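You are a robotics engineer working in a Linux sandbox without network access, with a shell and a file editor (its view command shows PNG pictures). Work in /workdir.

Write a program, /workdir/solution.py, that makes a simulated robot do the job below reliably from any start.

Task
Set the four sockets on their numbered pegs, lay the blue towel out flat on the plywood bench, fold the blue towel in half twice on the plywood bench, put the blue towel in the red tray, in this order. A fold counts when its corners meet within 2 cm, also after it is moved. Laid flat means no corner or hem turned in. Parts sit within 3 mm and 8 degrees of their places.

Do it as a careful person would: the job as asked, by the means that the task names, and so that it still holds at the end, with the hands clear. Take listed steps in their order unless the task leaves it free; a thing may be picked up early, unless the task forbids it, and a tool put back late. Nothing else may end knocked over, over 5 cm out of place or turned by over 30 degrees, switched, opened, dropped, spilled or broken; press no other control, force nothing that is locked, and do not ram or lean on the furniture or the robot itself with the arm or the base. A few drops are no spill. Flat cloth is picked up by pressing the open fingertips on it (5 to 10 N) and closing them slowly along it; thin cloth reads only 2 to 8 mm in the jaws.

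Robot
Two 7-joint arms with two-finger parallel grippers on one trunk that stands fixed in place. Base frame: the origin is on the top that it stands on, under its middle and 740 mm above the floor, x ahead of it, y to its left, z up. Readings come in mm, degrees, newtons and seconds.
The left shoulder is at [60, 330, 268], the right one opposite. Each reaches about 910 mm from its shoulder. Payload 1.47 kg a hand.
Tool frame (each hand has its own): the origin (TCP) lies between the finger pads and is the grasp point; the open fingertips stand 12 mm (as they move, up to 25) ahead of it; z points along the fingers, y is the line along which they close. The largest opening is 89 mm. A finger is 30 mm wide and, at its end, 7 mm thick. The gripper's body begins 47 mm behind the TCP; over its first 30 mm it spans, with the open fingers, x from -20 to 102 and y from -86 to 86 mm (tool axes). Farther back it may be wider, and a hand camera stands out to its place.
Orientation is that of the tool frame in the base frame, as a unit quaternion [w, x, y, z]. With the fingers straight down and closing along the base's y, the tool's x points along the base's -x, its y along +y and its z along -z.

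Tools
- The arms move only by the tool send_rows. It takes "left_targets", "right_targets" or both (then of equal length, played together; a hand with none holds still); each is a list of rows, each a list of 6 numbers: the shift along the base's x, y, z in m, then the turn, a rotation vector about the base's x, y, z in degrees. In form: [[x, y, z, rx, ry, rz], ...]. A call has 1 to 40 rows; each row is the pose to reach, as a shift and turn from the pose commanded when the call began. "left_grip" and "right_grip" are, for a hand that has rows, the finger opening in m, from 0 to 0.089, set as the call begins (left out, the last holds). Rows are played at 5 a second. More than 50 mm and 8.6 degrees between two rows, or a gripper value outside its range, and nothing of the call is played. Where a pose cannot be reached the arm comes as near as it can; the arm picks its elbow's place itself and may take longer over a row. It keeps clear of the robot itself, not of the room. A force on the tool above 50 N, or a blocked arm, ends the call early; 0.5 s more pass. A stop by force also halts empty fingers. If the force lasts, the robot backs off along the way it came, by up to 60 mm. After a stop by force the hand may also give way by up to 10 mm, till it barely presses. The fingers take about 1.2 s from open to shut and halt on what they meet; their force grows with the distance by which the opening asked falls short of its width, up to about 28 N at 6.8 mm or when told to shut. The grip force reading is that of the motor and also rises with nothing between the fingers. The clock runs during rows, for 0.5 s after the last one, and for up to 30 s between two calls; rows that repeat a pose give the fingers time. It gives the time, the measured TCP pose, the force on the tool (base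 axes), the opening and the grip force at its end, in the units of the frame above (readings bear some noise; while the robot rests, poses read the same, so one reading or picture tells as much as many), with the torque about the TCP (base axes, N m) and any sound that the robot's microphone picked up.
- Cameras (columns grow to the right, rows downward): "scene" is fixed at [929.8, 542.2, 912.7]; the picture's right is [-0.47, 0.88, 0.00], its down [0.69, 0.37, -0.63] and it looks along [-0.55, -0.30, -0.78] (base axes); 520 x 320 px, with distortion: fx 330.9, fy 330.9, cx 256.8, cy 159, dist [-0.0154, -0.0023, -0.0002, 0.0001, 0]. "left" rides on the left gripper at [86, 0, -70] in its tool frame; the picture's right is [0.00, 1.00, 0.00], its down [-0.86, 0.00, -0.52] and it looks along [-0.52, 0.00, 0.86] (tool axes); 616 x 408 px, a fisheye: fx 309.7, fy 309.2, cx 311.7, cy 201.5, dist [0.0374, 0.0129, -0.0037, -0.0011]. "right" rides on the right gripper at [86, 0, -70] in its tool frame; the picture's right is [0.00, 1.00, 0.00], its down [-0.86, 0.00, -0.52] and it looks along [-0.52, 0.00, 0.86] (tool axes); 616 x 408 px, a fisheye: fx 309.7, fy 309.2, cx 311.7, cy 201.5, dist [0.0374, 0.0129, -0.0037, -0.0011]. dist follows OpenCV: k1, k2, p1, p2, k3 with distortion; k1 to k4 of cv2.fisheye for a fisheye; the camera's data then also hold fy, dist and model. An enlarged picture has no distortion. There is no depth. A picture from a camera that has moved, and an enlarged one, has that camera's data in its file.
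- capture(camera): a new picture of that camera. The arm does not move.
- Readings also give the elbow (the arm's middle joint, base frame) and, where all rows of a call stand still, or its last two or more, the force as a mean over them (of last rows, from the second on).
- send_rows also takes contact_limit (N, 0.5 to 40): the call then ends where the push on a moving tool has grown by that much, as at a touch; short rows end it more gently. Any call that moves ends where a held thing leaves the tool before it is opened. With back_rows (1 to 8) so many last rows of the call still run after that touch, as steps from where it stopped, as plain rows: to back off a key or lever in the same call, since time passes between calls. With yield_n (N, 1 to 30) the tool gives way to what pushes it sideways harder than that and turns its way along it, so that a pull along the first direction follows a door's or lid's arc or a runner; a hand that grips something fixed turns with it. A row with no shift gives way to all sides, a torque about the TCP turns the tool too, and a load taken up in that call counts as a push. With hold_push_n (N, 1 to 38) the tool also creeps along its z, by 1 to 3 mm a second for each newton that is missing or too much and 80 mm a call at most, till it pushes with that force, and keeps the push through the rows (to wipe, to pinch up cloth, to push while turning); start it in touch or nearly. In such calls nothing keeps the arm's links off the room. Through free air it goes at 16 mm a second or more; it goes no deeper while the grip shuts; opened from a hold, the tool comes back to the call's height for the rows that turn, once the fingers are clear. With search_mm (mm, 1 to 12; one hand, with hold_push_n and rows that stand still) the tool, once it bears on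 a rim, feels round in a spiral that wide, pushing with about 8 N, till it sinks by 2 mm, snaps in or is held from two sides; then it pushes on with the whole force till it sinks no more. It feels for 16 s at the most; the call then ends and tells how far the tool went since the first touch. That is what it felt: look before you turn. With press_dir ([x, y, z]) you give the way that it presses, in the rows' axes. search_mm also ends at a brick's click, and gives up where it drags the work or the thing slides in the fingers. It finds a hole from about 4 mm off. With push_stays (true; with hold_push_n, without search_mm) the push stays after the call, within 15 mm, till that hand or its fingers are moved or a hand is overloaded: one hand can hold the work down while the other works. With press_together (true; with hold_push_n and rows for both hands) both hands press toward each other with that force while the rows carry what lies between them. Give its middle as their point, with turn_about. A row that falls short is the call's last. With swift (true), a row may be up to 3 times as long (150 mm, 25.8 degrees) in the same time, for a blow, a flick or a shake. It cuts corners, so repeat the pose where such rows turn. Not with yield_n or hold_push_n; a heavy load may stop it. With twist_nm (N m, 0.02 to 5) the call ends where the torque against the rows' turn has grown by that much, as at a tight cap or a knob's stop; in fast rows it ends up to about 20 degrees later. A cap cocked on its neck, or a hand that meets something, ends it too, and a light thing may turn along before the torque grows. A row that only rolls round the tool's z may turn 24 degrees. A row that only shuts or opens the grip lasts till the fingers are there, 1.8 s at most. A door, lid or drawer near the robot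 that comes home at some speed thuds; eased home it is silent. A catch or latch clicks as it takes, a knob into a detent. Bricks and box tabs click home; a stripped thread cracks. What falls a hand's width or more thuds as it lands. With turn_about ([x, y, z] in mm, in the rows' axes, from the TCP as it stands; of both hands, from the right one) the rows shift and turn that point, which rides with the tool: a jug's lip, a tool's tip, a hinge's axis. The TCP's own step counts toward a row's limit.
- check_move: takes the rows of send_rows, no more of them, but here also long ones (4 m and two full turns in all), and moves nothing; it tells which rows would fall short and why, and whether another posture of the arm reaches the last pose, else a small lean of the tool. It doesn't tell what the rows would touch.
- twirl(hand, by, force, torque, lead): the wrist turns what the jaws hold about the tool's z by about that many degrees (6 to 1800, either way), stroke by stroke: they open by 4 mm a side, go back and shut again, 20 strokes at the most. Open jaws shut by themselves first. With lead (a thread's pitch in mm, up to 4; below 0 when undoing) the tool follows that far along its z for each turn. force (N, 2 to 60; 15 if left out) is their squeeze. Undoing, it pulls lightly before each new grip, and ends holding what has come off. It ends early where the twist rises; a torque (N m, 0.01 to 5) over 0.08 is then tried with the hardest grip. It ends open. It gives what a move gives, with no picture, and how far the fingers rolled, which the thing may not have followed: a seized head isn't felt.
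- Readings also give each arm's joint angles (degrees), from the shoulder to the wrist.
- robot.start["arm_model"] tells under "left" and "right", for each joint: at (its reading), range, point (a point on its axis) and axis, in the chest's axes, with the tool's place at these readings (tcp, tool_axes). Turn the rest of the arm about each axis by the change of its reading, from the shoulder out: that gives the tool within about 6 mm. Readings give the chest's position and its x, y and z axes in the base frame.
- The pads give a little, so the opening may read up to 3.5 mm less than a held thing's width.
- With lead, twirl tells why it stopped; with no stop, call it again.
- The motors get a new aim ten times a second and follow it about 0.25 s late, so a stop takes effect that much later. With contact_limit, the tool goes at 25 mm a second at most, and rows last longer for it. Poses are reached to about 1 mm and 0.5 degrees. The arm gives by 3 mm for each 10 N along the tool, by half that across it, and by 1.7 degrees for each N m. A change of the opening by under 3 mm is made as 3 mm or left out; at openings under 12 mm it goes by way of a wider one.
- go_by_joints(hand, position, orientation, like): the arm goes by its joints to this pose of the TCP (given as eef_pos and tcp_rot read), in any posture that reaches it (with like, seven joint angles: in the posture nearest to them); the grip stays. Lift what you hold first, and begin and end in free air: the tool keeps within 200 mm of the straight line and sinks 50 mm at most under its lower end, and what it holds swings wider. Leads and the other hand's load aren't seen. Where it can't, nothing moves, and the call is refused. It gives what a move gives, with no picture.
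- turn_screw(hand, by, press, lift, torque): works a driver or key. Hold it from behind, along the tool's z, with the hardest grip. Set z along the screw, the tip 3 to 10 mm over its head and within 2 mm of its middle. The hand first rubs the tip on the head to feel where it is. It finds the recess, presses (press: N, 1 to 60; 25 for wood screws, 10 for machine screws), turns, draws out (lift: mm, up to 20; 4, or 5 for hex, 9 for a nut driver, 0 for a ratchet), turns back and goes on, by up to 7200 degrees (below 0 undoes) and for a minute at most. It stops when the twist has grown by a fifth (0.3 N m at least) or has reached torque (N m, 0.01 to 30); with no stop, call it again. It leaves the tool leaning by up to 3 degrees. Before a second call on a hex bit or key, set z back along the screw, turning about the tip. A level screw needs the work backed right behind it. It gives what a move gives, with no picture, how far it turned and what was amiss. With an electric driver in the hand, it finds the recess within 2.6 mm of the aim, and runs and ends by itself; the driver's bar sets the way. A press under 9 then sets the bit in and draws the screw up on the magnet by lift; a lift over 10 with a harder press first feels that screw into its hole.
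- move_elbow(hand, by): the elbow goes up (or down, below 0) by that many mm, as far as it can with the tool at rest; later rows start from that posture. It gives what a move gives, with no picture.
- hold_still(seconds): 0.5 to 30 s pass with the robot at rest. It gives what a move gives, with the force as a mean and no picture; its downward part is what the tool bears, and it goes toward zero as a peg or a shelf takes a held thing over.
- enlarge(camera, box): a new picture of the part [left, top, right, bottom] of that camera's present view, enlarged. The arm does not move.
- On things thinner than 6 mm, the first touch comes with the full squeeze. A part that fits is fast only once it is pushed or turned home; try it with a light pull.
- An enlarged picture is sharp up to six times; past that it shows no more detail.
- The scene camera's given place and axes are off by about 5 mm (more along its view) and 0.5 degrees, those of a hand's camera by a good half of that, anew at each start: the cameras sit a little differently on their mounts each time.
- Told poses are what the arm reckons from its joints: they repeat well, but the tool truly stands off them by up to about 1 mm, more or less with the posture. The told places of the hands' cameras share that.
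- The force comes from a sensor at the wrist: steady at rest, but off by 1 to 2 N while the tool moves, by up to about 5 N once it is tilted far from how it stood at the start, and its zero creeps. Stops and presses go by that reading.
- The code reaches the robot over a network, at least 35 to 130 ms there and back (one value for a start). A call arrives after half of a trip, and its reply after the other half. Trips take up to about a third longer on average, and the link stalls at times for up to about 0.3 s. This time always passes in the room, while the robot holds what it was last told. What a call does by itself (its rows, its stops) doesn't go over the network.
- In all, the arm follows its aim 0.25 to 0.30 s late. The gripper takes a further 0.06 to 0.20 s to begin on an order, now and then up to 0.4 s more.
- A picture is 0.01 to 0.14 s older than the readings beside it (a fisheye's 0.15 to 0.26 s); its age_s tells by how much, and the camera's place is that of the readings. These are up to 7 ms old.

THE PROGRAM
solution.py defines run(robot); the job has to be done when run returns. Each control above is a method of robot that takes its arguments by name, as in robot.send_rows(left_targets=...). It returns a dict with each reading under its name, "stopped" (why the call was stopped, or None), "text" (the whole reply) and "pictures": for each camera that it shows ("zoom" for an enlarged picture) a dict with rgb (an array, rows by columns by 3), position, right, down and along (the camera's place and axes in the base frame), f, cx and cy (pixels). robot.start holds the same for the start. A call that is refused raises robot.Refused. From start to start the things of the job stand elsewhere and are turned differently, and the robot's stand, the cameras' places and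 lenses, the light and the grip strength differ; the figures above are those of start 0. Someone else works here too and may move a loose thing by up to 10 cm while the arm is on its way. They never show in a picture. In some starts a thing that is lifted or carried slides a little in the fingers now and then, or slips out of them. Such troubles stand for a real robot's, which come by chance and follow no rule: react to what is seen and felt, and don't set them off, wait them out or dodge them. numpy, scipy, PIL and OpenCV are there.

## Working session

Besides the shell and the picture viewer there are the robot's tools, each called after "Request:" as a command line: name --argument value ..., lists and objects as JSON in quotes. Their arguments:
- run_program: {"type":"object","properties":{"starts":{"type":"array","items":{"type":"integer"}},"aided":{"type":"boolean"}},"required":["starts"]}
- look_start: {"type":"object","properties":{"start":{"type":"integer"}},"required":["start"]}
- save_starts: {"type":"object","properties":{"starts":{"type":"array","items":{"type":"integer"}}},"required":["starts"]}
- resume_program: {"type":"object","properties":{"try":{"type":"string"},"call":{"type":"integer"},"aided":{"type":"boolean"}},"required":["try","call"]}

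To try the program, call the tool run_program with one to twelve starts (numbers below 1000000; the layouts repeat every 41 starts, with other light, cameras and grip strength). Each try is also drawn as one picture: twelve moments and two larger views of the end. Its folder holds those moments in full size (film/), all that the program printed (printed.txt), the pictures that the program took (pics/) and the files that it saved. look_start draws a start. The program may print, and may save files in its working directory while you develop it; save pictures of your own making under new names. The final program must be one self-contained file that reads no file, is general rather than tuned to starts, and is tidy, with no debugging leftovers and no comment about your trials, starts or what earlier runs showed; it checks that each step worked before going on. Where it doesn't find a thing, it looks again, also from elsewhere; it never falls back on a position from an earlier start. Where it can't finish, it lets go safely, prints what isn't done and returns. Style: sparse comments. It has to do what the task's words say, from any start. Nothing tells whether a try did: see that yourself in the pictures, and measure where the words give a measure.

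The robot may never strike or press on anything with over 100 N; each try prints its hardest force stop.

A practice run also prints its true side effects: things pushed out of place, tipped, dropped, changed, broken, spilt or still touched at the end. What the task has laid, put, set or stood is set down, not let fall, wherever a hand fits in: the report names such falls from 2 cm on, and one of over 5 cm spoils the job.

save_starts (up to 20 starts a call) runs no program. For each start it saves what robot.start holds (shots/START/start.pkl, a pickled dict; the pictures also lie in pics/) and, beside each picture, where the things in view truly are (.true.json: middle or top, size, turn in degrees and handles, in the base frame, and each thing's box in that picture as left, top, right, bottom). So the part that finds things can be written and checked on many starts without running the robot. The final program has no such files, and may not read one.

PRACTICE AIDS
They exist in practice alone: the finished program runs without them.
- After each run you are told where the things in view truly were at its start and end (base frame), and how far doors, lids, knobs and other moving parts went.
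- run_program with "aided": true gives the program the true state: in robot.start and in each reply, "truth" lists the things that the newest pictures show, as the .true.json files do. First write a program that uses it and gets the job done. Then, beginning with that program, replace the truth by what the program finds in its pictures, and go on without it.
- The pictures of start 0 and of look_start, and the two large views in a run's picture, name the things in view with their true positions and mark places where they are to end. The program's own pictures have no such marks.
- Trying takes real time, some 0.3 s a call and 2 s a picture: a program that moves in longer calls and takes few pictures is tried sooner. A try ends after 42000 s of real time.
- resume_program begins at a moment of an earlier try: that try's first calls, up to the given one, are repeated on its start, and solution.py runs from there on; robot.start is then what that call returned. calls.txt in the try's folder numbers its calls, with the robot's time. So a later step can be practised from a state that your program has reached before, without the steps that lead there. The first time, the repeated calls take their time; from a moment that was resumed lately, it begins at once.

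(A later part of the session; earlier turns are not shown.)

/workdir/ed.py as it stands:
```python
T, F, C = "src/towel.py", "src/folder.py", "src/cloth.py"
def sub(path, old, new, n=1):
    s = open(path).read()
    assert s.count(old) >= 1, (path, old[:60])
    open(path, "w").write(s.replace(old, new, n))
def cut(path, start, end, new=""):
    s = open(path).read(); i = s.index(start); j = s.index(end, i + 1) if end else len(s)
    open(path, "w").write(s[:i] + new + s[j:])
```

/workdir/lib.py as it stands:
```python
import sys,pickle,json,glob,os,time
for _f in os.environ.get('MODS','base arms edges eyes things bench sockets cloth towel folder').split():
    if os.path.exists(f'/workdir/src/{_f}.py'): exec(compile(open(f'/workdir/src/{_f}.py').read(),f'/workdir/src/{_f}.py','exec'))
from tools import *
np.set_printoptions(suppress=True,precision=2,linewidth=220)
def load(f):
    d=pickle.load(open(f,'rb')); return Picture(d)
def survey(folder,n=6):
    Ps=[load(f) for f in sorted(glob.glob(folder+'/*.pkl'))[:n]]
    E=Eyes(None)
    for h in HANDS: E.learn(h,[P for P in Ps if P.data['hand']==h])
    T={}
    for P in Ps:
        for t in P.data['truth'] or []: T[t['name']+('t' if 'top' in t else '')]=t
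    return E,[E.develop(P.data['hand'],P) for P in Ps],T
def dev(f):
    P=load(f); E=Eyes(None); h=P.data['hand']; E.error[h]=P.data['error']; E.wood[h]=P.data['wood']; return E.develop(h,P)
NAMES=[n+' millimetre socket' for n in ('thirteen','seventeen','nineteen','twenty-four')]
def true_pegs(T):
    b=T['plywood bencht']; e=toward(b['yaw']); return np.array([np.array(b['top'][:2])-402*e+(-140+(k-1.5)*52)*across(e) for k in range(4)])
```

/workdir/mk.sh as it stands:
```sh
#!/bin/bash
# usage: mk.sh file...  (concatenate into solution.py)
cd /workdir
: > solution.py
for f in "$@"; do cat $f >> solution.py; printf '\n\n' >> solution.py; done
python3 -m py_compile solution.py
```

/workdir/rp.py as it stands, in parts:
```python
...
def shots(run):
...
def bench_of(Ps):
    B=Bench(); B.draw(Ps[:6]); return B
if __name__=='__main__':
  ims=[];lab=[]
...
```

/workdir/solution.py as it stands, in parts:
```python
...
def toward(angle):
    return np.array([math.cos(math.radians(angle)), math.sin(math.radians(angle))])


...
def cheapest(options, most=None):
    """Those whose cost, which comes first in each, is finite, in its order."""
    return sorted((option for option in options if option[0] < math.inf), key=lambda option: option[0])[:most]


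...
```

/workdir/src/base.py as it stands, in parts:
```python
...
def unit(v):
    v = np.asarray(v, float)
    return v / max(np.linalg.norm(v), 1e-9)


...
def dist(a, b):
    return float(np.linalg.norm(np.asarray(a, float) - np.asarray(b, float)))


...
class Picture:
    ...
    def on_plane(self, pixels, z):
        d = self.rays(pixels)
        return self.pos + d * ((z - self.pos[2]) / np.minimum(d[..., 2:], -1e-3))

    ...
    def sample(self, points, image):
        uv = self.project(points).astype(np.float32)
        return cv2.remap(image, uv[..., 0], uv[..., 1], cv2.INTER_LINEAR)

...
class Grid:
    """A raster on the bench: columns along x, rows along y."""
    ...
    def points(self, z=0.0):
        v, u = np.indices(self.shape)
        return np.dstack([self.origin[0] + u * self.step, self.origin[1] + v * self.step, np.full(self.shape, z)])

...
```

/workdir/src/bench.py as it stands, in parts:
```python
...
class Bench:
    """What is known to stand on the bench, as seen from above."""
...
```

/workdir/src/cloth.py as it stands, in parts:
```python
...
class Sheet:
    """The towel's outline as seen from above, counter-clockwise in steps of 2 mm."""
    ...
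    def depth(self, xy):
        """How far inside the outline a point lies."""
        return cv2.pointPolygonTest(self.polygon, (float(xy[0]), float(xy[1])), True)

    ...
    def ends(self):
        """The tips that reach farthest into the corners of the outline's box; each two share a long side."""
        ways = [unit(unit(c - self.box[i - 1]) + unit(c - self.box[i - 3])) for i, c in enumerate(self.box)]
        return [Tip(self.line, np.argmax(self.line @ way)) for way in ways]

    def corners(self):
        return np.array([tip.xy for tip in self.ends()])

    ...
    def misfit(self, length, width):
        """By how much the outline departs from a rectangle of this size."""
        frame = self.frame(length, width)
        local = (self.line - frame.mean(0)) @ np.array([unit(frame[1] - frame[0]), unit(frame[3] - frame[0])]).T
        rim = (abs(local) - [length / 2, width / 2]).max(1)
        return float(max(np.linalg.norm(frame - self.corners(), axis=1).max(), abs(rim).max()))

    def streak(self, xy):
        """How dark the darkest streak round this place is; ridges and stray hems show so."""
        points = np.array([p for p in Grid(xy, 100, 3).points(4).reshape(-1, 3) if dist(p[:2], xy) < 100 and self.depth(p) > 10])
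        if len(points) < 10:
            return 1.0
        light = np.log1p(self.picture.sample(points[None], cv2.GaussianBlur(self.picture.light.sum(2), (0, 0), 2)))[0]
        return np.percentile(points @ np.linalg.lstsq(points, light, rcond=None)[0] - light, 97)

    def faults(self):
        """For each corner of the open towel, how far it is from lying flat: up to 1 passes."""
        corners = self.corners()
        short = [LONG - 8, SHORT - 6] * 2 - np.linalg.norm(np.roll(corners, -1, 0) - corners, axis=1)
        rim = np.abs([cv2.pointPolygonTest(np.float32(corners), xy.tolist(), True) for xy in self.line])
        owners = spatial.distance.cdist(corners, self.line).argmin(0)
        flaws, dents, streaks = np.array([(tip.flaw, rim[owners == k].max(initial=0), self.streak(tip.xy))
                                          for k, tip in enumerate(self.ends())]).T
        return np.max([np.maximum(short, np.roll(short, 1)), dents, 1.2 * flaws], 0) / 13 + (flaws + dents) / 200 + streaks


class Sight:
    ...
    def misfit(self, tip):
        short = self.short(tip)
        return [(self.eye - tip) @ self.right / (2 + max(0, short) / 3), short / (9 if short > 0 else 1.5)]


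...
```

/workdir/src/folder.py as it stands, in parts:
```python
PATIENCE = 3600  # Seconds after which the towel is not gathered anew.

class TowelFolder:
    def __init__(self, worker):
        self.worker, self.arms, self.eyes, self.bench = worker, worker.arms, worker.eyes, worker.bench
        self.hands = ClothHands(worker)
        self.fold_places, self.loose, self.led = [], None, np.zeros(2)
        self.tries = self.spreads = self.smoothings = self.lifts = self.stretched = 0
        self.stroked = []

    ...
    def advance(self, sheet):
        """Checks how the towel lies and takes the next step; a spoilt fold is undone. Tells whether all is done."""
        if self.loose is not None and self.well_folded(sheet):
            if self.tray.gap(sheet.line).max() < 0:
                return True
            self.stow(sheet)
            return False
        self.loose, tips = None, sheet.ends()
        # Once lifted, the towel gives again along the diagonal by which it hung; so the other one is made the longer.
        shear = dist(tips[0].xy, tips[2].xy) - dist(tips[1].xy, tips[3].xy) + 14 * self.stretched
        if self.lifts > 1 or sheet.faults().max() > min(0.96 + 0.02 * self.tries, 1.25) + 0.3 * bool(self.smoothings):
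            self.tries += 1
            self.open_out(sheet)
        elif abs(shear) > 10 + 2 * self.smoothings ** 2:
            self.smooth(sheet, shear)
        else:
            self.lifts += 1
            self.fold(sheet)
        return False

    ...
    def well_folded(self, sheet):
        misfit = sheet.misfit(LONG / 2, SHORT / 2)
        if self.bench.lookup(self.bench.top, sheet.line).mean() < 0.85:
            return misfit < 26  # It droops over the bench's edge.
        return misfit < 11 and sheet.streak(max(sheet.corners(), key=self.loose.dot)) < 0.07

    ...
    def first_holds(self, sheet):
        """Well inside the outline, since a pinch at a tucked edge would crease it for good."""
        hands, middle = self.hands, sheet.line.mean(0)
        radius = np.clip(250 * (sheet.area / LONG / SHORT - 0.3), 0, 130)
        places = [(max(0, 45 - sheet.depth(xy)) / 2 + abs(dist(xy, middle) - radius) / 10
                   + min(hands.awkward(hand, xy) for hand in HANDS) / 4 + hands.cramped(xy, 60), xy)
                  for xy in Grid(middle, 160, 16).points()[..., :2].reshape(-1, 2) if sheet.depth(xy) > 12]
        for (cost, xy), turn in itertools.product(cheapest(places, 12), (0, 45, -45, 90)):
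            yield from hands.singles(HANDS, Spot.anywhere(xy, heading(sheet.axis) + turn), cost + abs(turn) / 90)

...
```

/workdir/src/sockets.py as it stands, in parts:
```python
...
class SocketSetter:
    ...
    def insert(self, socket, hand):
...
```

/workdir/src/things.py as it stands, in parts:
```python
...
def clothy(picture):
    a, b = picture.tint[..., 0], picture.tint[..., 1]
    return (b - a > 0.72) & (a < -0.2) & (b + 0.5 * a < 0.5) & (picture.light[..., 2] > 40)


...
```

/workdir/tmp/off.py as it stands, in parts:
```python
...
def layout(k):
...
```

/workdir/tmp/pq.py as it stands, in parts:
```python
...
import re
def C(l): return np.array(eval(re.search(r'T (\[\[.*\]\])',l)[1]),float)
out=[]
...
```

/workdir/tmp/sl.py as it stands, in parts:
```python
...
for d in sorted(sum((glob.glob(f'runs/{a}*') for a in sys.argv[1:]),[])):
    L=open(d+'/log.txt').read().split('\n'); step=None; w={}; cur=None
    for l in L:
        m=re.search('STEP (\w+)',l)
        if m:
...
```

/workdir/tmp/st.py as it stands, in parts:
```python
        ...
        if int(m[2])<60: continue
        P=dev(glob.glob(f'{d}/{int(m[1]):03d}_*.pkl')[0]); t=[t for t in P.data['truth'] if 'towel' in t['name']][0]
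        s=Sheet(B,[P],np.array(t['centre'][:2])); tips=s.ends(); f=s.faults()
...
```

View /workdir/tmp/m.png

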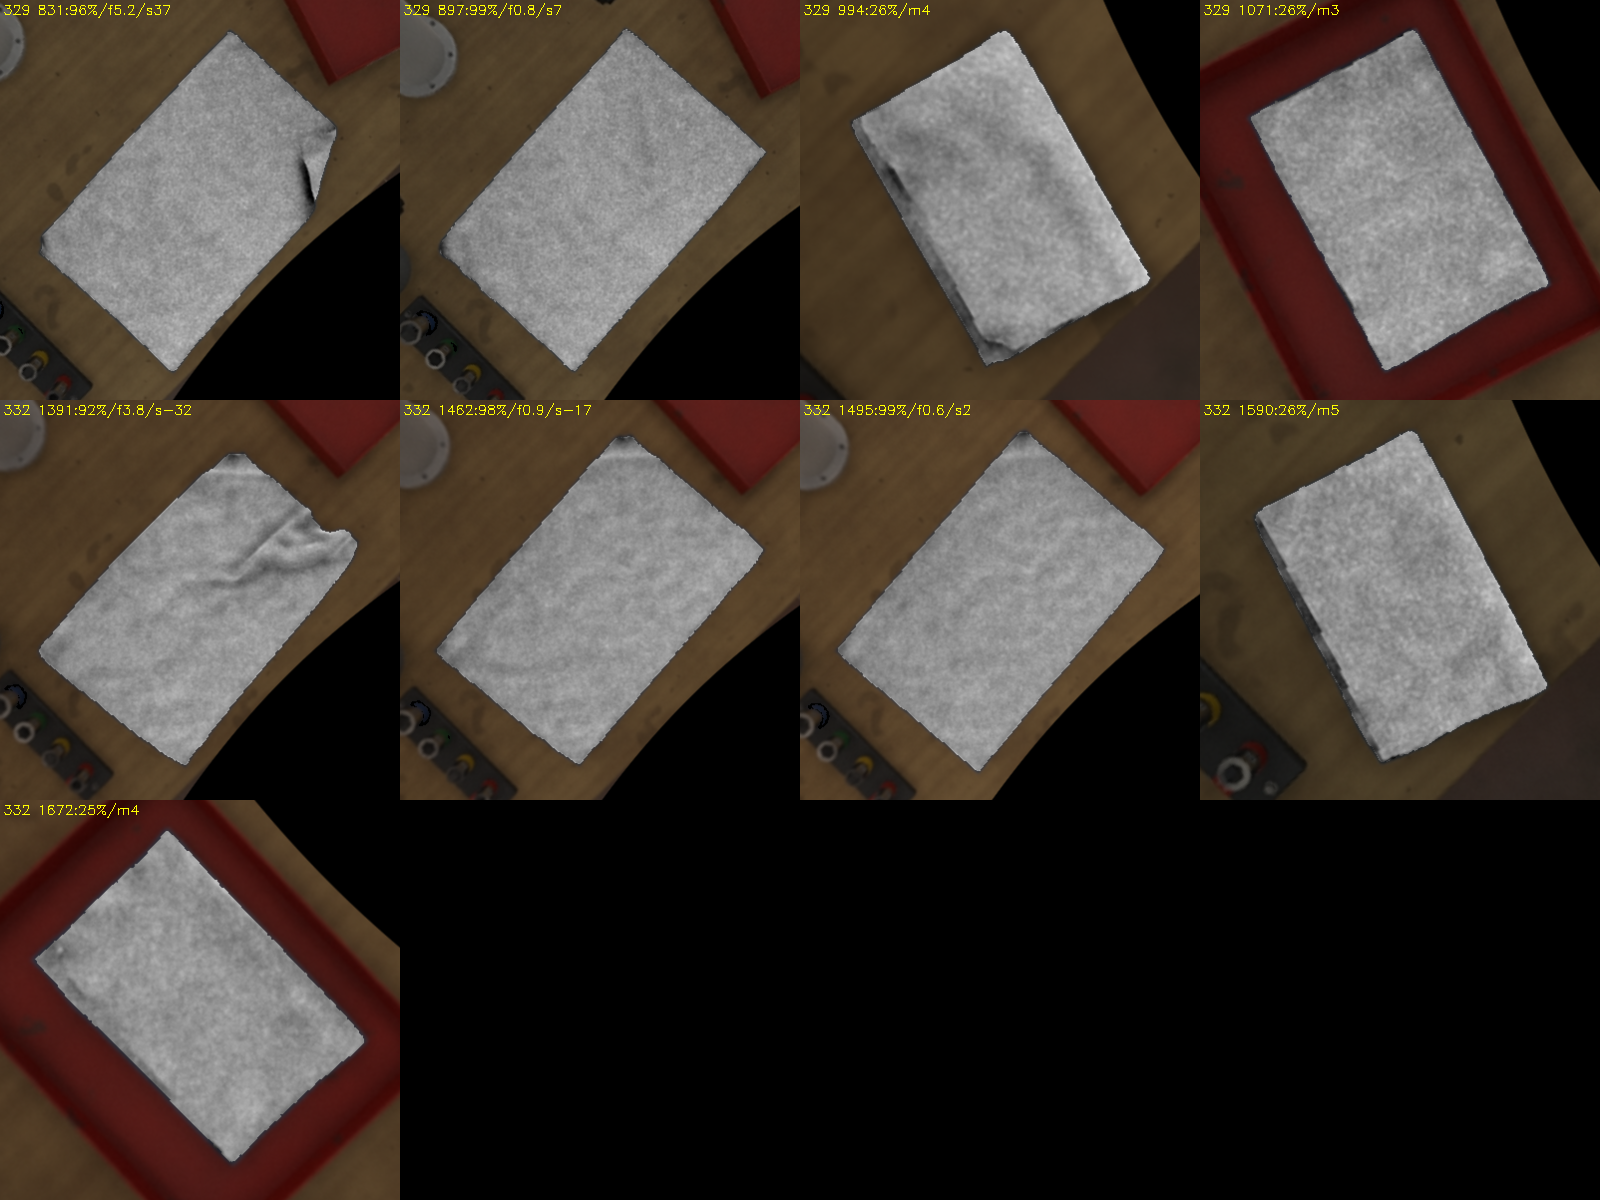

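```bash
cd /workdir && cat > tmp/cr.py <<'EOF'
import sys; sys.path.insert(0,'/workdir')
from rp import *
import pickle, multiprocessing as mp
FIN={'138_322':(452,473,13),'138_323':(442,408,15),'138_324':(532,537,14),'138_326':(547,451,12),'138_327':(488,527,10),'138_328':(419,462,12),'138_329':(527,528,24),'138_331':(505,460,11),'138_332':(437,491,31),'138_333':(510,481,12),'138_335':(480,401,12)}
def one(d):
    out=[]; run=d[5:].replace('start','')
    try:
        if os.path.exists(d+'/log.txt'):
            L=open(d+'/log.txt').read().split('\n'); step=''
            for i,l in enumerate(L):
                m=re.search(r'STEP (\w+)',l)
                if m: step=m[1]
                m=re.search(r'#(\d+)\] LOOK.*misfit \[\d+, \d+, (\d+)\]',l)
                if m and int(m[2])<12 and step in('fold','stow'):
                    P=dev(glob.glob(f'{d}/{int(m[1]):03d}_*.pkl')[0]); B=Bench(); B.top=np.ones(B.grid.shape,bool); B.wall=~B.top
                    t=re.search(r'T (\[\[.*\]\])',L[i+1])
                    if not t: continue
                    C=np.array(eval(t[1]),float); s=Sheet(B,[P],C[:,:2].mean(0),half=300)
                    out.append((run,step,spatial.distance.pdist(C).max(),C[:,:2].mean(0),s.line,P,C))
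        else:
            Ps=shots(run); B=bench_of(Ps); got=[]
            for P in Ps[-7:]:
                if P.tcp[2]>200:
                    try: s=Sheet(B,[P],P.on_plane(P.c-[0,30],0)[:2])
                    except Trouble: continue
                    if s.misfit(225,146)<11 and not len(s.hidden): got.append((s,P))
            if got and got[-1][1] is Ps[-1]:
                g=FIN.get(run,(0,0,0))
                out.append((run,'stow',g[2],min(got[-1][0].corners(),key=lambda c:c[0]) if not g[0] else np.array(g[:2]),got[-1][0].line,got[-1][1],None))
                if len(got)>1: out.append((run,'fold',-g[2],min(got[0][0].corners(),key=lambda c:c[1]),got[0][0].line,got[0][1],None))
    except Exception as e: print(d,repr(e))
    res=[]
    for run,step,gap,near,line,P,C in out:
        box=cv2.boxPoints(cv2.minAreaRect(line.astype(np.float32))).astype(float); k=np.argmin(np.linalg.norm(box-near,axis=1))
        a,b=sorted((box[k-1]-box[k],box[k-3]-box[k]),key=np.linalg.norm); a,b=unit(a),unit(b)
        u=np.arange(-15,85,0.5); pts=box[k]+u[None,:,None]*a+u[:,None,None]*b; pts=np.dstack([pts,np.full(pts.shape[:2],2.)])
        res.append(dict(run=run,step=step,gap=gap,light=P.sample(pts,P.light.sum(2)),mask=P.sample(pts,clothy(P).astype(np.float32))>0.5,C=None if C is None else np.c_[(C[:,:2]-box[k])@a,(C[:,:2]-box[k])@b,C[:,2]],line=line,tip=box[k],P=P))
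    return res
if __name__=='__main__':
    ds=sorted(d for n in (126,127,128,129,130,131,132,133,134,136,137,138) for d in glob.glob(f'runs/{n}_*'))
    R=sum(mp.Pool(2).map(one,ds,1),[]); pickle.dump(R,open('tmp/crops.pkl','wb')); print(len(R))
EOF
time python3 tmp/cr.py; cat > tmp/cv.py <<'EOF'
import sys; sys.path.insert(0,'/workdir')
from rp import *
R=pickle.load(open('tmp/crops.pkl','rb'))
u=np.arange(-15,85,0.5); r=np.hypot(u[None],u[:,None])
for x in R:
    dep=ndimage.distance_transform_edt(ndimage.binary_fill_holes(x['mask']))/2
    L=np.log1p(ndimage.gaussian_filter(x['light'],3)); m=(dep>7)&(r<42); ref=np.median(L[(dep>7)&(r<70)]) if m.any() else 0
    x['dark']=ref-np.percentile(L[m],3) if m.any() else 0; x['ref']=ref
for step in ('fold','stow'):
    ims=[];lab=[]
    for x in sorted((x for x in R if x['step']==step),key=lambda x:-x['dark']):
        g=np.clip((x['light']/np.expm1(x['ref'])-0.6)/0.7*255,0,255).astype(np.uint8)*x['mask']; im=np.dstack([g]*3)[:160,:160].copy()
        if x['C'] is not None:
            for c,col in zip(x['C'][np.argsort(x['C'][:,2])],((255,0,0),(0,255,0),(0,255,255),(0,0,255))): cv2.circle(im,(int(2*c[0]+30),int(2*c[1]+30)),2,col,-1)
        cv2.putText(im,'%s g%.0f'%(x['run'],x['gap']),(0,140),0,0.45,(0,255,255)); cv2.putText(im,'d%.0f'%(1000*x['dark']),(0,155),0,0.45,(0,255,255)); ims.append(im)
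    while len(ims)%10: ims.append(0*ims[0])
    cv2.imwrite(f'tmp/m_{step}.png',np.vstack([np.hstack(ims[i:i+10]) for i in range(0,len(ims),10)]))
EOF
python3 tmp/cv.py
```

```text
106
real	0m32.012s
user	0m51.330s
sys	0m8.338s
```

View /workdir/tmp/m_fold.png

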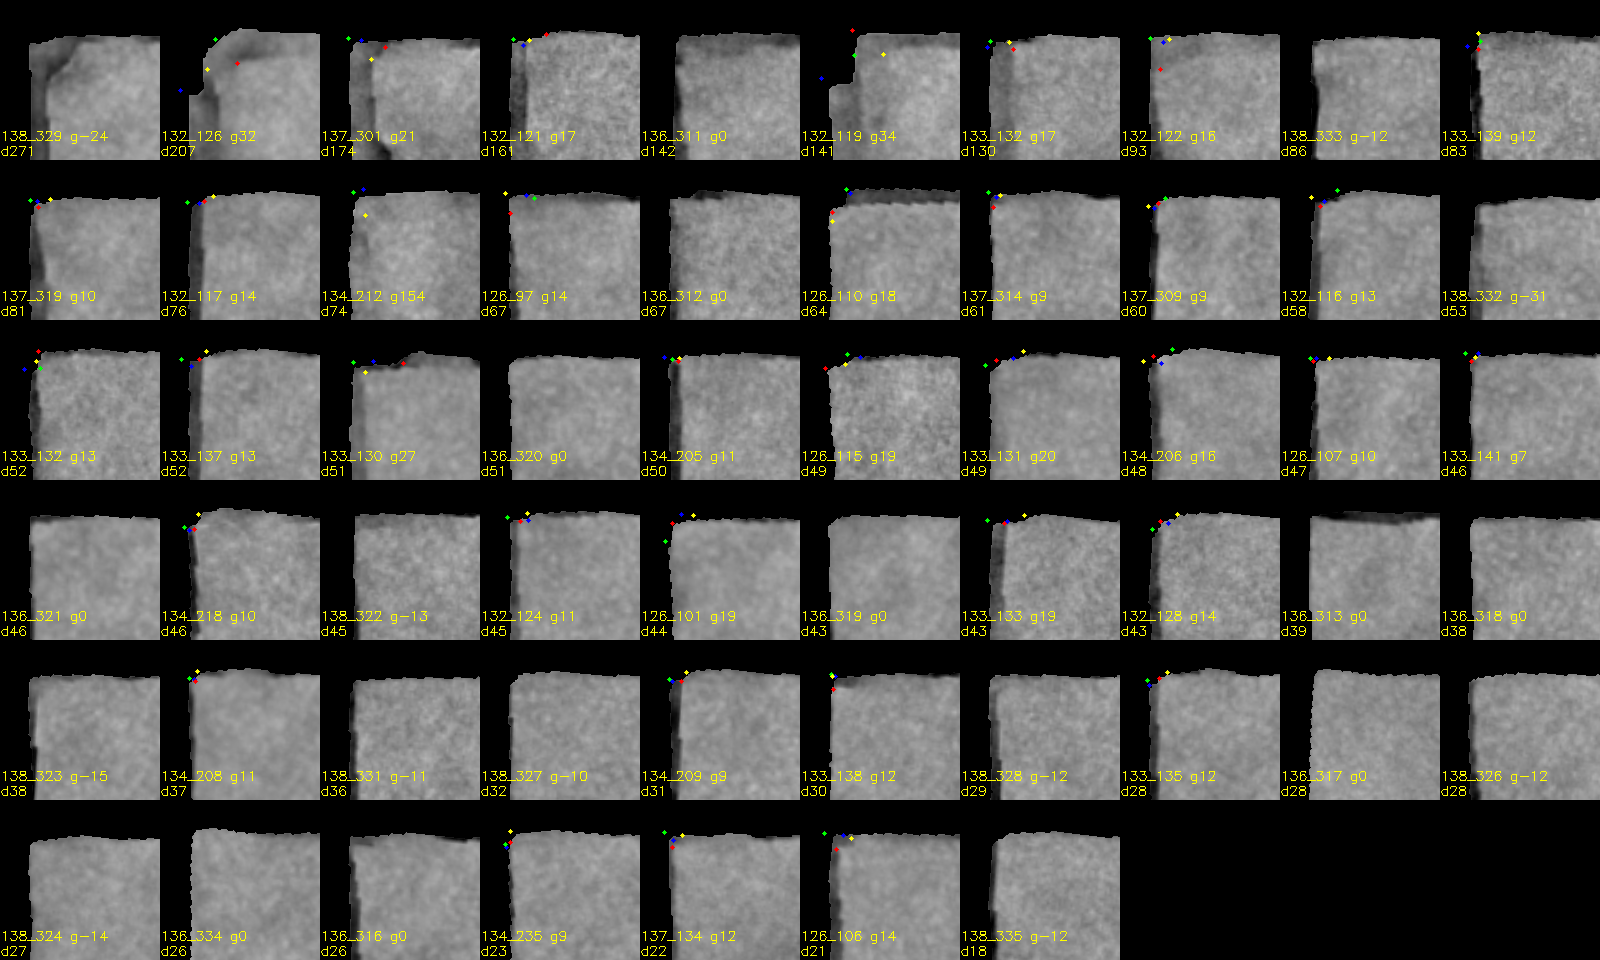

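View /workdir/tmp/m_stow.png

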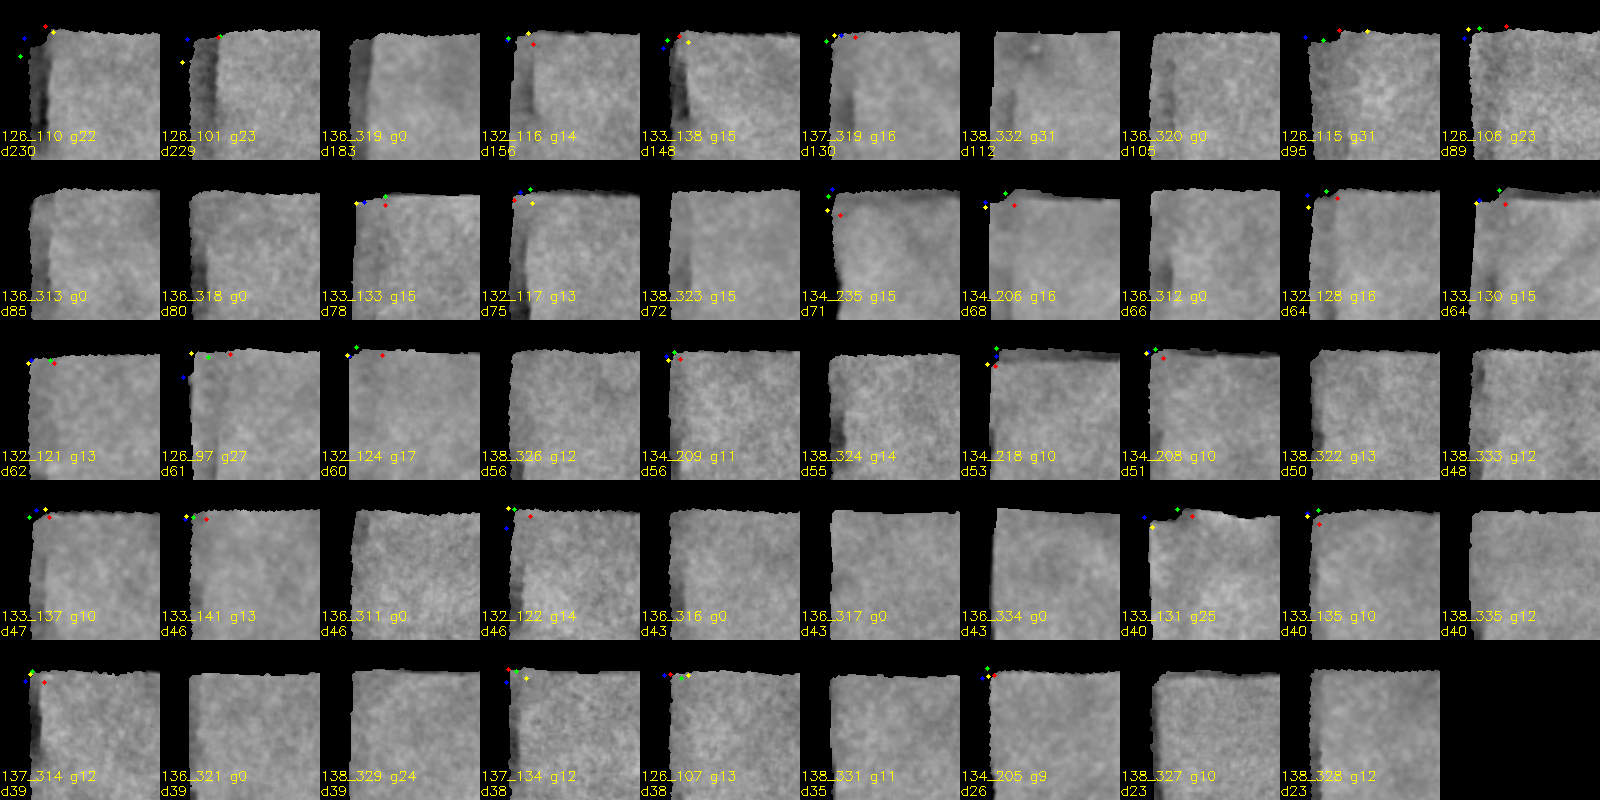

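```bash
cd /workdir && cat > tmp/cw.py <<'EOF'
import sys; sys.path.insert(0,'/workdir')
from rp import *
R=pickle.load(open('tmp/crops.pkl','rb'))
def sheet(x):
    s=Sheet.__new__(Sheet); s.line=x['line']; s.polygon=s.line.astype(np.float32); s.picture=x['P']
    box=cv2.boxPoints(cv2.minAreaRect(s.polygon)).astype(float); s.box=box if dist(box[0],box[1])>dist(box[1],box[2]) else np.roll(box,1,0); return s
def shade(s,xy,rad,dep,sig=1.3):
    pts=Grid(xy,70,2).points(4).reshape(-1,3); r=np.linalg.norm(pts[:,:2]-xy,axis=1); ok=(r<70)&np.array([s.depth(p)>dep for p in pts]); pts,r=pts[ok],r[ok]
    L=np.log1p(s.picture.sample(pts[None],cv2.GaussianBlur(s.picture.light.sum(2),(0,0),sig)))[0]
    return 1000*(np.median(L)-np.percentile(L[r<rad],[3,97]))
F={}
for x in R:
    s=sheet(x); t=x['tip']; f={}
    for rad,dep in ((42,7),(30,7),(27,6),(42,10),(34,10),(42,13)):
        d,b=shade(s,t,rad,dep); f[f'dark{rad}_{dep}']=d
        if rad<31: f[f'span{rad}_{dep}']=d-b
    f['notch']=10*np.linalg.norm(s.line-t,axis=1).min()
    f['flaw']=10*min(s.ends(),key=lambda e:dist(e.xy,t)).flaw
    f['streak']=1000*s.streak(min(s.corners(),key=lambda e:dist(e,t)))
    x['f']=f
for k in R[0]['f']:
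    print(k,' '.join('%s%s:%s%.0f=%.0f'%(x['run'][4:],x['step'][0],'*' if abs(x['gap'])>20 else 'g',x['gap'],x['f'][k]) for x in sorted(R,key=lambda x:-x['f'][k])[:17]))
print([(x['run'],x['step'],round(x['gap'])) for x in R if abs(x['gap'])>20])
EOF
time python3 tmp/cw.py
```

```text
dark42_7 329f:*-24=270 101s:*23=224 110s:*22=211 126f:*32=195 319s:g0=177 301f:*21=174 116s:g14=154 311f:g0=140 119f:*34=139 121f:g17=138 132f:g17=126 138s:g15=120 319s:g16=119 332s:*31=111 320s:g0=100 115s:*31=93 106s:*23=90
dark30_7 329f:*-24=280 101s:*23=232 110s:*22=218 319s:g0=196 126f:*32=174 301f:*21=169 311f:g0=137 121f:g17=135 132f:g17=131 116s:g14=120 332s:*31=119 138s:g15=104 333f:g-12=99 115s:*31=97 122f:g16=96 106s:*23=95 320s:g0=92
span30_7 101s:*23=265 110s:*22=237 319s:g0=222 301f:*21=193 329f:*-24=190 116s:g14=156 138s:g15=148 132f:g17=146 121f:g17=127 117s:g13=112 324s:g14=108 311f:g0=108 320s:g0=107 313s:g0=106 126f:*32=102 333f:g-12=101 212f:*154=100
dark27_6 329f:*-24=279 110s:*22=236 101s:*23=230 319s:g0=215 301f:*21=169 121f:g17=160 126f:*32=152 110f:g18=137 132f:g17=134 311f:g0=133 116s:g14=117 332s:*31=117 138s:g15=111 115s:*31=106 139f:g12=105 122f:g16=102 133f:g19=97
span27_6 101s:*23=262 110s:*22=257 319s:g0=237 301f:*21=187 138s:g15=155 132f:g17=155 329f:*-24=153 121f:g17=148 110f:g18=145 116s:g14=142 333s:g12=115 133f:g19=115 139f:g12=111 117s:g13=108 313s:g0=107 131s:*25=104 235s:g15=104
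dark42_10 329f:*-24=274 101s:*23=204 126f:*32=193 119f:*34=150 301f:*21=128 332s:*31=116 311f:g0=108 106s:*23=97 132f:g17=87 320s:g0=85 116s:g14=85 133s:g15=78 115s:*31=72 122f:g16=71 318s:g0=68 333f:g-12=64 319s:g16=63
dark34_10 329f:*-24=284 101s:*23=225 126f:*32=193 332s:*31=123 311f:g0=112 301f:*21=109 106s:*23=100 132f:g17=91 122f:g16=80 115s:*31=79 133s:g15=71 318s:g0=70 119f:*34=69 320s:g0=69 333f:g-12=66 97s:*27=64 319f:g10=63
dark42_13 329f:*-24=196 126f:*32=167 332s:*31=109 106s:*23=103 119f:*34=92 101s:*23=82 133s:g15=68 132f:g17=66 115s:*31=65 311f:g0=64 97s:*27=61 121f:g17=60 314f:g9=59 319f:g10=59 218s:g10=57 309f:g9=55 137f:g13=54
notch 119f:*34=153 126f:*32=138 130f:*27=104 110f:g18=96 128f:g14=96 115f:g19=94 332f:*-31=94 131f:*20=93 130s:g15=93 110s:*22=92 319f:g10=90 133f:g19=89 133s:g15=88 132f:g17=84 101f:g19=82 107f:g10=81 309f:g9=81
flaw 126f:*32=119 206s:g16=113 110s:*22=106 119f:*34=101 110f:g18=96 135f:g12=93 209f:g9=89 130s:g15=86 131s:*25=85 139f:g12=80 218f:g10=79 206f:g16=79 131f:*20=78 208f:g11=73 132f:g13=71 335f:g-12=71 128f:g14=70
streak 212f:*154=175 126f:*32=163 301f:*21=93 119f:*34=82 115s:*31=73 132f:g17=71 329f:*-24=65 313s:g0=57 101s:*23=54 121f:g17=50 311f:g0=49 138s:g15=47 106s:*23=46 314s:g12=46 131s:*25=46 333s:g12=45 128s:g16=44
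[('126_101', 'stow', 23), ('126_106', 'stow', 23), ('126_110', 'stow', 22), ('126_115', 'stow', 31), ('126_97', 'stow', 27), ('132_119', 'fold', 34), ('132_126', 'fold', 32), ('133_130', 'fold', 27), ('133_131', 'fold', 20), ('133_131', 'stow', 25), ('134_212', 'fold', 154), ('137_301', 'fold', 21), ('138_329', 'stow', 24), ('138_329', 'fold', -24), ('138_332', 'stow', 31), ('138_332', 'fold', -31)]
real	0m14.371s
user	0m13.616s
sys	0m0.940s
```

```bash
cd /workdir && python3 - <<'EOF'
from ed import *
s=open(C).read()
a=s.index('    def streak(self, xy):'); b=s.index('    def faults(self):')
s=s[:a]+'''    def shading(self, xy, reach, step):
        """Points round this place and clear of the outline, and how light each is."""
        points = Grid(xy, reach, step).points(4).reshape(-1, 3)
        light = np.log1p(self.picture.sample(points[None], cv2.GaussianBlur(self.picture.light.sum(2), (0, 0), step / 1.5)))[0]
        inside = [dist(p[:2], xy) < reach and self.depth(p) > 10 for p in points]
        return points[inside], light[inside]

    def streak(self, xy):
        """How dark the darkest streak round this place is; ridges and stray hems show so."""
        points, light = self.shading(xy, 100, 3)
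        return np.percentile(points @ np.linalg.lstsq(points, light, rcond=None)[0] - light, 97) if len(points) > 9 else 1.0

    def shadow(self, corner):
        """How dark it gets just inside this corner; a top layer that falls short or curls back shows so."""
        points, light = self.shading(corner, 70, 2)
        close = light[np.linalg.norm(points[:, :2] - corner, axis=1) < 34]
        return np.median(light) - np.percentile(close, 3) if len(close) else 1.0

'''+s[b:]
open(C,'w').write(s)
sub(F, "        return misfit < 11 and sheet.streak(max(sheet.corners(), key=self.loose.dot)) < 0.07",
"""        corner = max(sheet.box, key=self.loose.dot)
        return misfit < 11 and sheet.streak(corner) < 0.075 and sheet.shadow(corner) < 0.097 + 0.01 * self.refolds ** 2""")
sub(F, "self.tries = self.spreads = self.smoothings = self.lifts = self.stretched = 0", "self.tries = self.spreads = self.smoothings = self.lifts = self.refolds = self.stretched = 0")
sub(F, "        self.loose, tips = None, sheet.ends()", "        self.refolds += self.loose is not None\n        self.loose, tips = None, sheet.ends()")
EOF
cat > tmp/cx.py <<'EOF'
import sys; sys.path.insert(0,'/workdir')
from rp import *
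R=pickle.load(open('tmp/crops.pkl','rb'))
for x in R:
    s=Sheet.__new__(Sheet); s.line=x['line']; s.polygon=s.line.astype(np.float32); s.picture=x['P']
    x['f']=dict(streak=1000*s.streak(x['tip']),shadow=1000*s.shadow(x['tip']))
print(s.streak(x['tip']+900),s.shadow(x['tip']+900))
for k in R[0]['f']:
    print(k,' '.join('%s%s:%s%.0f=%.0f'%(x['run'][4:],x['step'][0],'*' if abs(x['gap'])>20 else 'g',x['gap'],x['f'][k]) for x in sorted(R,key=lambda x:-x['f'][k])[:14]))
EOF
python3 tmp/cx.py; awk '/#55\] LOOK/{p=1} p' runs/133_start133/log.txt | grep -v "^    {'.*89" | cut -c1-190 | head -60
```

```text
1.0 1.0
streak 212f:*154=170 126f:*32=168 301f:*21=97 115s:*31=76 119f:*34=74 329f:*-24=65 132f:g17=61 313s:g0=60 101s:*23=58 311f:g0=50 121f:g17=49 128s:g16=47 131s:*25=47 138s:g15=46
shadow 329f:*-24=283 101s:*23=223 126f:*32=192 332s:*31=122 311f:g0=112 301f:*21=109 106s:*23=100 132f:g17=91 115s:*31=79 122f:g16=79 133s:g15=71 318s:g0=70 119f:*34=69 320s:g0=69
[682.7 #55] LOOK Sheet(area 26.0 box 233x154 hid 0 ([607. 287.] a83 f5) ([665. 421.] a92 f6) ([463. 516.] a91 f4) ([400. 388.] a87 f5)) misfit [137, 55, 5] faults [16.4 16.3 17.  17. ]
 T [[666, 423, 8], [659, 410, 12], [665, 419, 5], [663, 408, 6]] 0.26 28.0 01,23,03,12,02,13: [15, 11, 15, 13, 5, 7]
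   REL (out,n) nearUp nearLow farLow farUp [[-5, 5], [2, -4], [-1, 6], [4, -7]] MAX 15
[682.7 #55 cpu0.0] well_folded  -> False
[682.7 #55 cpu0.0] streak ([399.5 388.4]) -> 0.05
[682.7 #55 cpu0.0] streak ([606.6 286.9]) -> 0.02
[682.7 #55 cpu0.0] streak ([664.6 420.8]) -> 0.03
[682.7 #55 cpu0.0] streak ([465.  517.2]) -> 0.04
[682.7 #55 cpu0.0] streak ([399.5 388.4]) -> 0.05
[682.7 #55 cpu0.0] streak ([606.6 286.9]) -> 0.02
[682.7 #55 cpu0.0] streak ([664.6 420.8]) -> 0.03
[682.7 #55 cpu0.0] streak ([465.  517.2]) -> 0.04
    {'left': 50.0}  l t 685.1 [438.1 386.2 149.7] [64.  0.  0.] F [0.8 0.  0.3] w 49.9 0.0 q [-14 -10   6 142   1  48  55] ez 565.9
    {'left': 0}  l t 694.6 [438.1 386.6  45.5] [64.  0.  0.] F [0.5 0.  0.5] w 0.0 0.2 q [-14   4   6 147  -1  29  56] ez 556.0
    {'left': 36.0}  l t 696.0 [438.6 386.9  40. ] [64.  0.  0.] F [0.4 0.  0.5] w 36.0 0.0 q [-14   5   6 147  -1  28  56] ez 555.1
   HALT stopped in row 2 (left hand): the force on the tool changed by as much as was asked; the commanded pose now lies on the row's line, as far along as th  {'contact_limit': 4} l t 697.2
    {'left': 36.0} {'hold_push_n': 3, 'press_dir': [0, 0, -1]} l t 698.5 [439.3 386.9  32.5] [64.  0. -0.] F [ 0.9 -0.2  2.8] w 36.0 0.1 q [-14   7   6 147  -1  26  57] ez 553.1
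    {'left': 6} {'hold_push_n': 3, 'press_dir': [0, 0, -1]} l t 700.7 [438.9 386.9  34.6] [64.  0. -0.] F [ 0.8 -0.1  3.3] w 7.8 5.3 q [-14   6   6 147  -1  26  56] ez 552.8
    {'left': 0}  l t 701.5 [439.3 386.8  35.4] [64.  0. -0.] F [ 0.9 -0.3  2.2] w 7.1 4.0 q [-14   6   6 147  -1  26  56] ez 553.9
[701.5 #56 cpu0.7] take  -> {left: ([438.3 386.6  24.   64.2   0.    0. ], Spot)}
[701.5 #56] STEP gather
[701.5 #56] STEP catch
[714.6 #57 cpu0.1] find_tail  -> None
    TAIL [[301, -42, 436], [315, -26, 441]] hold z 668.0
[728.2 #60 cpu0.3] find_tail  -> Tail([308. -50. 351.] d0.5 [110   0  16  45] c15)
    TAIL [[300, -41, 356], [315, -25, 361]] hold z 588.0
    {'right': 0}  r t 735.1 [307.9 -49.6 366.7] [-65. -46.  98.] F [-5.3 -0.7  7.5] w 2.5 27.6 q [-35  -4  40 144  88 118  41] ez 563.1
[741.1 #60 cpu0.0] level  -> 238.12
    {'left': 30}  l t 742.5 [300.  114.9 338.3] [90.  0.  0.] F [ 0.5 -0.2  0.3] w 29.4 0.1 q [-32 -53  45 124  34  99  94] ez 473.0
[743.9 #60] STEP catch
[759.2 #61 cpu0.0] find_tail  -> None
    TAIL [[234, -22, 582], [211, -23, 586]] hold z 858.0
[771.7 #64 cpu0.3] find_tail  -> Tail([339.  51. 406.] d0.9 [125 -24  -8  45] c18)
    TAIL [[236, -23, 481], [214, -26, 486]] hold z 758.0
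    {'left': 0}  l t 779.2 [333.1  48.9 422.7] [  95.    9. -108.] F [-4.1 -1.2 -2.3] w 2.5 28.0 q [-20 -40  27 163 122 105  57] ez 524.2
[785.2 #64 cpu0.0] level  -> 340.53
    {'right': 30}  r t 786.4 [ 299.7 -115.8  337. ] [-90.   0.   0.] F [ 0.   0.1 -0.6] w 29.4 0.0 q [-51 -70  45 122  46 112  79] ez 404.1
[787.9 #64] STEP catch
[803.7 #65 cpu0.1] find_tail  -> None
    TAIL [[316, -40, 516], [329, -20, 524]] hold z 858.0
[816.7 #68 cpu0.3] find_tail  -> Tail([307. -27. 406.] d2.0 [135  40   0  37] c17)
    TAIL [[316, -40, 415], [329, -20, 424]] hold z 758.0
    {'right': 44}  r t 819.0 [358.4 -60.7 373.1] [-45. -76.  76.] F [-4.  -1.7  7.5] w 44.0 0.0 q [-52  39  70 119  58 102  57] ez 484.7
    {'right': 0}  r t 822.0 [319.7 -21.1 417.7] [-45. -76.  76.] F [-3.9 -1.6  7.2] w 1.9 28.1 q [-57  31  81 124  67  99  58] ez 514.0
[828.0 #68 cpu0.0] level  -> 344.52
    {'left': 30}  l t 829.2 [299.9 157.6 338.7] [90.  0.  0.] F [ 0.6 -0.1  0.3] w 29.4 0.2 q [-51 -68  42 126  42 111  74] ez 412.0
[830.6 #68] STEP catch
[846.6 #69 cpu0.1] find_tail  -> None
    TAIL [[246, 56, 562], [266, -33, 570]] hold z 858.0
[860.6 #72 cpu0.3] find_tail  -> Tail([285.  52. 396.] d0.5 [130 -24  -8  45] c9)
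    TAIL [[245, 56, 462], [265, -32, 469]] hold z 758.0
[871.6 #75 cpu0.3] find_tail  -> Tail([309.  50. 398.] d0.5 [125 -24 -24  45] c12)
    TAIL [[293, 86, 463], [234, 11, 470]] hold z 758.0
[884.9 #78 cpu0.3] find_tail  -> Tail([273.  38. 397.] d0.0 [135 -40 -16  45] c10)
    TAIL [[235, 7, 463], [314, -43, 470]] hold z 758.0
[898.5 #81 cpu0.3] find_tail  -> Tail([303.  44. 400.] d0.0 [135 -24 -16  45] c13)
    TAIL [[281, 86, 464], [236, -1, 471]] hold z 758.0
[911.2 #84 cpu0.3] find_tail  -> Tail([275.  39. 396.] d0.0 [135 -40 -16  45] c11)
    TAIL [[234, 7, 463], [315, -43, 470]] hold z 758.0
[924.5 #87 cpu0.3] find_tail  -> Tail([305.  43. 398.] d0.5 [135 -32 -16  45] c12)
```

```bash
cd /workdir && sed -i 's/sheet.streak(corner) < 0.075/sheet.streak(corner) < 0.07/; s/^PATIENCE = 3600/PATIENCE = 2100/' src/folder.py && ./mk.sh src/{base,arms,edges,eyes,things,bench,sockets,cloth,towel,folder,main}.py; sed -i -e :a -e '/^\n*$/{$d;N;ba' -e '}' solution.py; diff solution.py sol_138.py; cat > tmp/sm2.py <<'EOF'
from off import *
os.chdir('/workdir'); import rp
F=layout(1)
for run,idx,loose in (('138_332',-1,toward(170)),('138_329',-1,toward(150)),('138_329',-5,toward(-90)),('138_333',-1,toward(180))):
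    P=rp.shots(run)[idx]; s=Sheet(F.bench,[P],P.on_plane(P.c-[0,30],0)[:2]); F.loose=loose; print(run,idx,F.well_folded(s),s.faults().round(1))
F.loose=toward(170); P=rp.shots('138_332')[-1]; s=Sheet(F.bench,[P],P.on_plane(P.c-[0,30],0)[:2]); F=layout(4); F.loose=toward(170)
F.hands.take=lambda o: print('take',[(round(c),{h:p.round().tolist() for h,(p,_) in g.items()}) for c,g in cheapest(o,2)]) or ['left']; F.gather=lambda h: print('gather')
F.advance(s); print(F.refolds)
EOF
cd tmp && python3 sm2.py; cd ..; cp solution.py sol_139.py; cp -r src src_bak139
```

```text
1483,1489d1482
<     def shading(self, xy, reach, step):
<         """Points round this place and clear of the outline, and how light each is."""
<         points = Grid(xy, reach, step).points(4).reshape(-1, 3)
<         light = np.log1p(self.picture.sample(points[None], cv2.GaussianBlur(self.picture.light.sum(2), (0, 0), step / 1.5)))[0]
<         inside = [dist(p[:2], xy) < reach and self.depth(p) > 10 for p in points]
<         return points[inside], light[inside]
< 
1492,1499c1485,1489
<         points, light = self.shading(xy, 100, 3)
<         return np.percentile(points @ np.linalg.lstsq(points, light, rcond=None)[0] - light, 97) if len(points) > 9 else 1.0
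< 
<     def shadow(self, corner):
<         """How dark it gets just inside this corner; a top layer that falls short or curls back shows so."""
<         points, light = self.shading(corner, 70, 2)
<         close = light[np.linalg.norm(points[:, :2] - corner, axis=1) < 34]
<         return np.median(light) - np.percentile(close, 3) if len(close) else 1.0
---
>         points = np.array([p for p in Grid(xy, 100, 3).points(4).reshape(-1, 3) if dist(p[:2], xy) < 100 and self.depth(p) > 10])
>         if len(points) < 10:
>             return 1.0
>         light = np.log1p(self.picture.sample(points[None], cv2.GaussianBlur(self.picture.light.sum(2), (0, 0), 2)))[0]
>         return np.percentile(points @ np.linalg.lstsq(points, light, rcond=None)[0] - light, 97)
2257c2247
< PATIENCE = 2100  # Seconds after which the towel is not gathered anew.
---
> PATIENCE = 3600  # Seconds after which the towel is not gathered anew.
2265c2255
<         self.tries = self.spreads = self.smoothings = self.lifts = self.refolds = self.stretched = 0
---
>         self.tries = self.spreads = self.smoothings = self.lifts = self.stretched = 0
2298d2287
<         self.refolds += self.loose is not None
2350,2351c2339
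<         corner = max(sheet.box, key=self.loose.dot)
<         return misfit < 11 and sheet.streak(corner) < 0.07 and sheet.shadow(corner) < 0.097 + 0.01 * self.refolds ** 2
---
>         return misfit < 11 and sheet.streak(max(sheet.corners(), key=self.loose.dot)) < 0.07
138_332 -1 False [17.  16.9 16.5 16.5]
138_329 -1 True [16.7 16.7 16.5 16.5]
138_329 -5 False [17.2 17.2 16.5 16.5]
138_333 -1 True [16.9 16.8 16.7 16.7]
take [(137, {'left': [663.0, 446.0, 24.0, 44.0, 0.0, 0.0]}), (139, {'left': [661.0, 444.0, 26.0, 44.0, -9.0, -8.0]})]
gather
1
```

```bash
cd /workdir && sed -i 's|/ 4 + hands.cramped(xy, 60), xy)|/ 4 + min(36, hands.cramped(xy, 60)), xy)|' src/folder.py && ./mk.sh src/{base,arms,edges,eyes,things,bench,sockets,cloth,towel,folder,main}.py; sed -i -e :a -e '/^\n*$/{$d;N;ba' -e '}' solution.py; diff solution.py sol_139.py; cd tmp && python3 sm2.py | tail -3; cd ..; cp solution.py sol_139.py; cp src/*.py src_bak139/
```

```text
2407c2407
<                    + min(hands.awkward(hand, xy) for hand in HANDS) / 4 + min(36, hands.cramped(xy, 60)), xy)
---
>                    + min(hands.awkward(hand, xy) for hand in HANDS) / 4 + hands.cramped(xy, 60), xy)
take [(36, {'left': [567.0, 462.0, 24.0, 44.0, 0.0, 0.0]}), (37, {'left': [567.0, 462.0, 24.0, -1.0, 0.0, -0.0]})]
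gather
1
```

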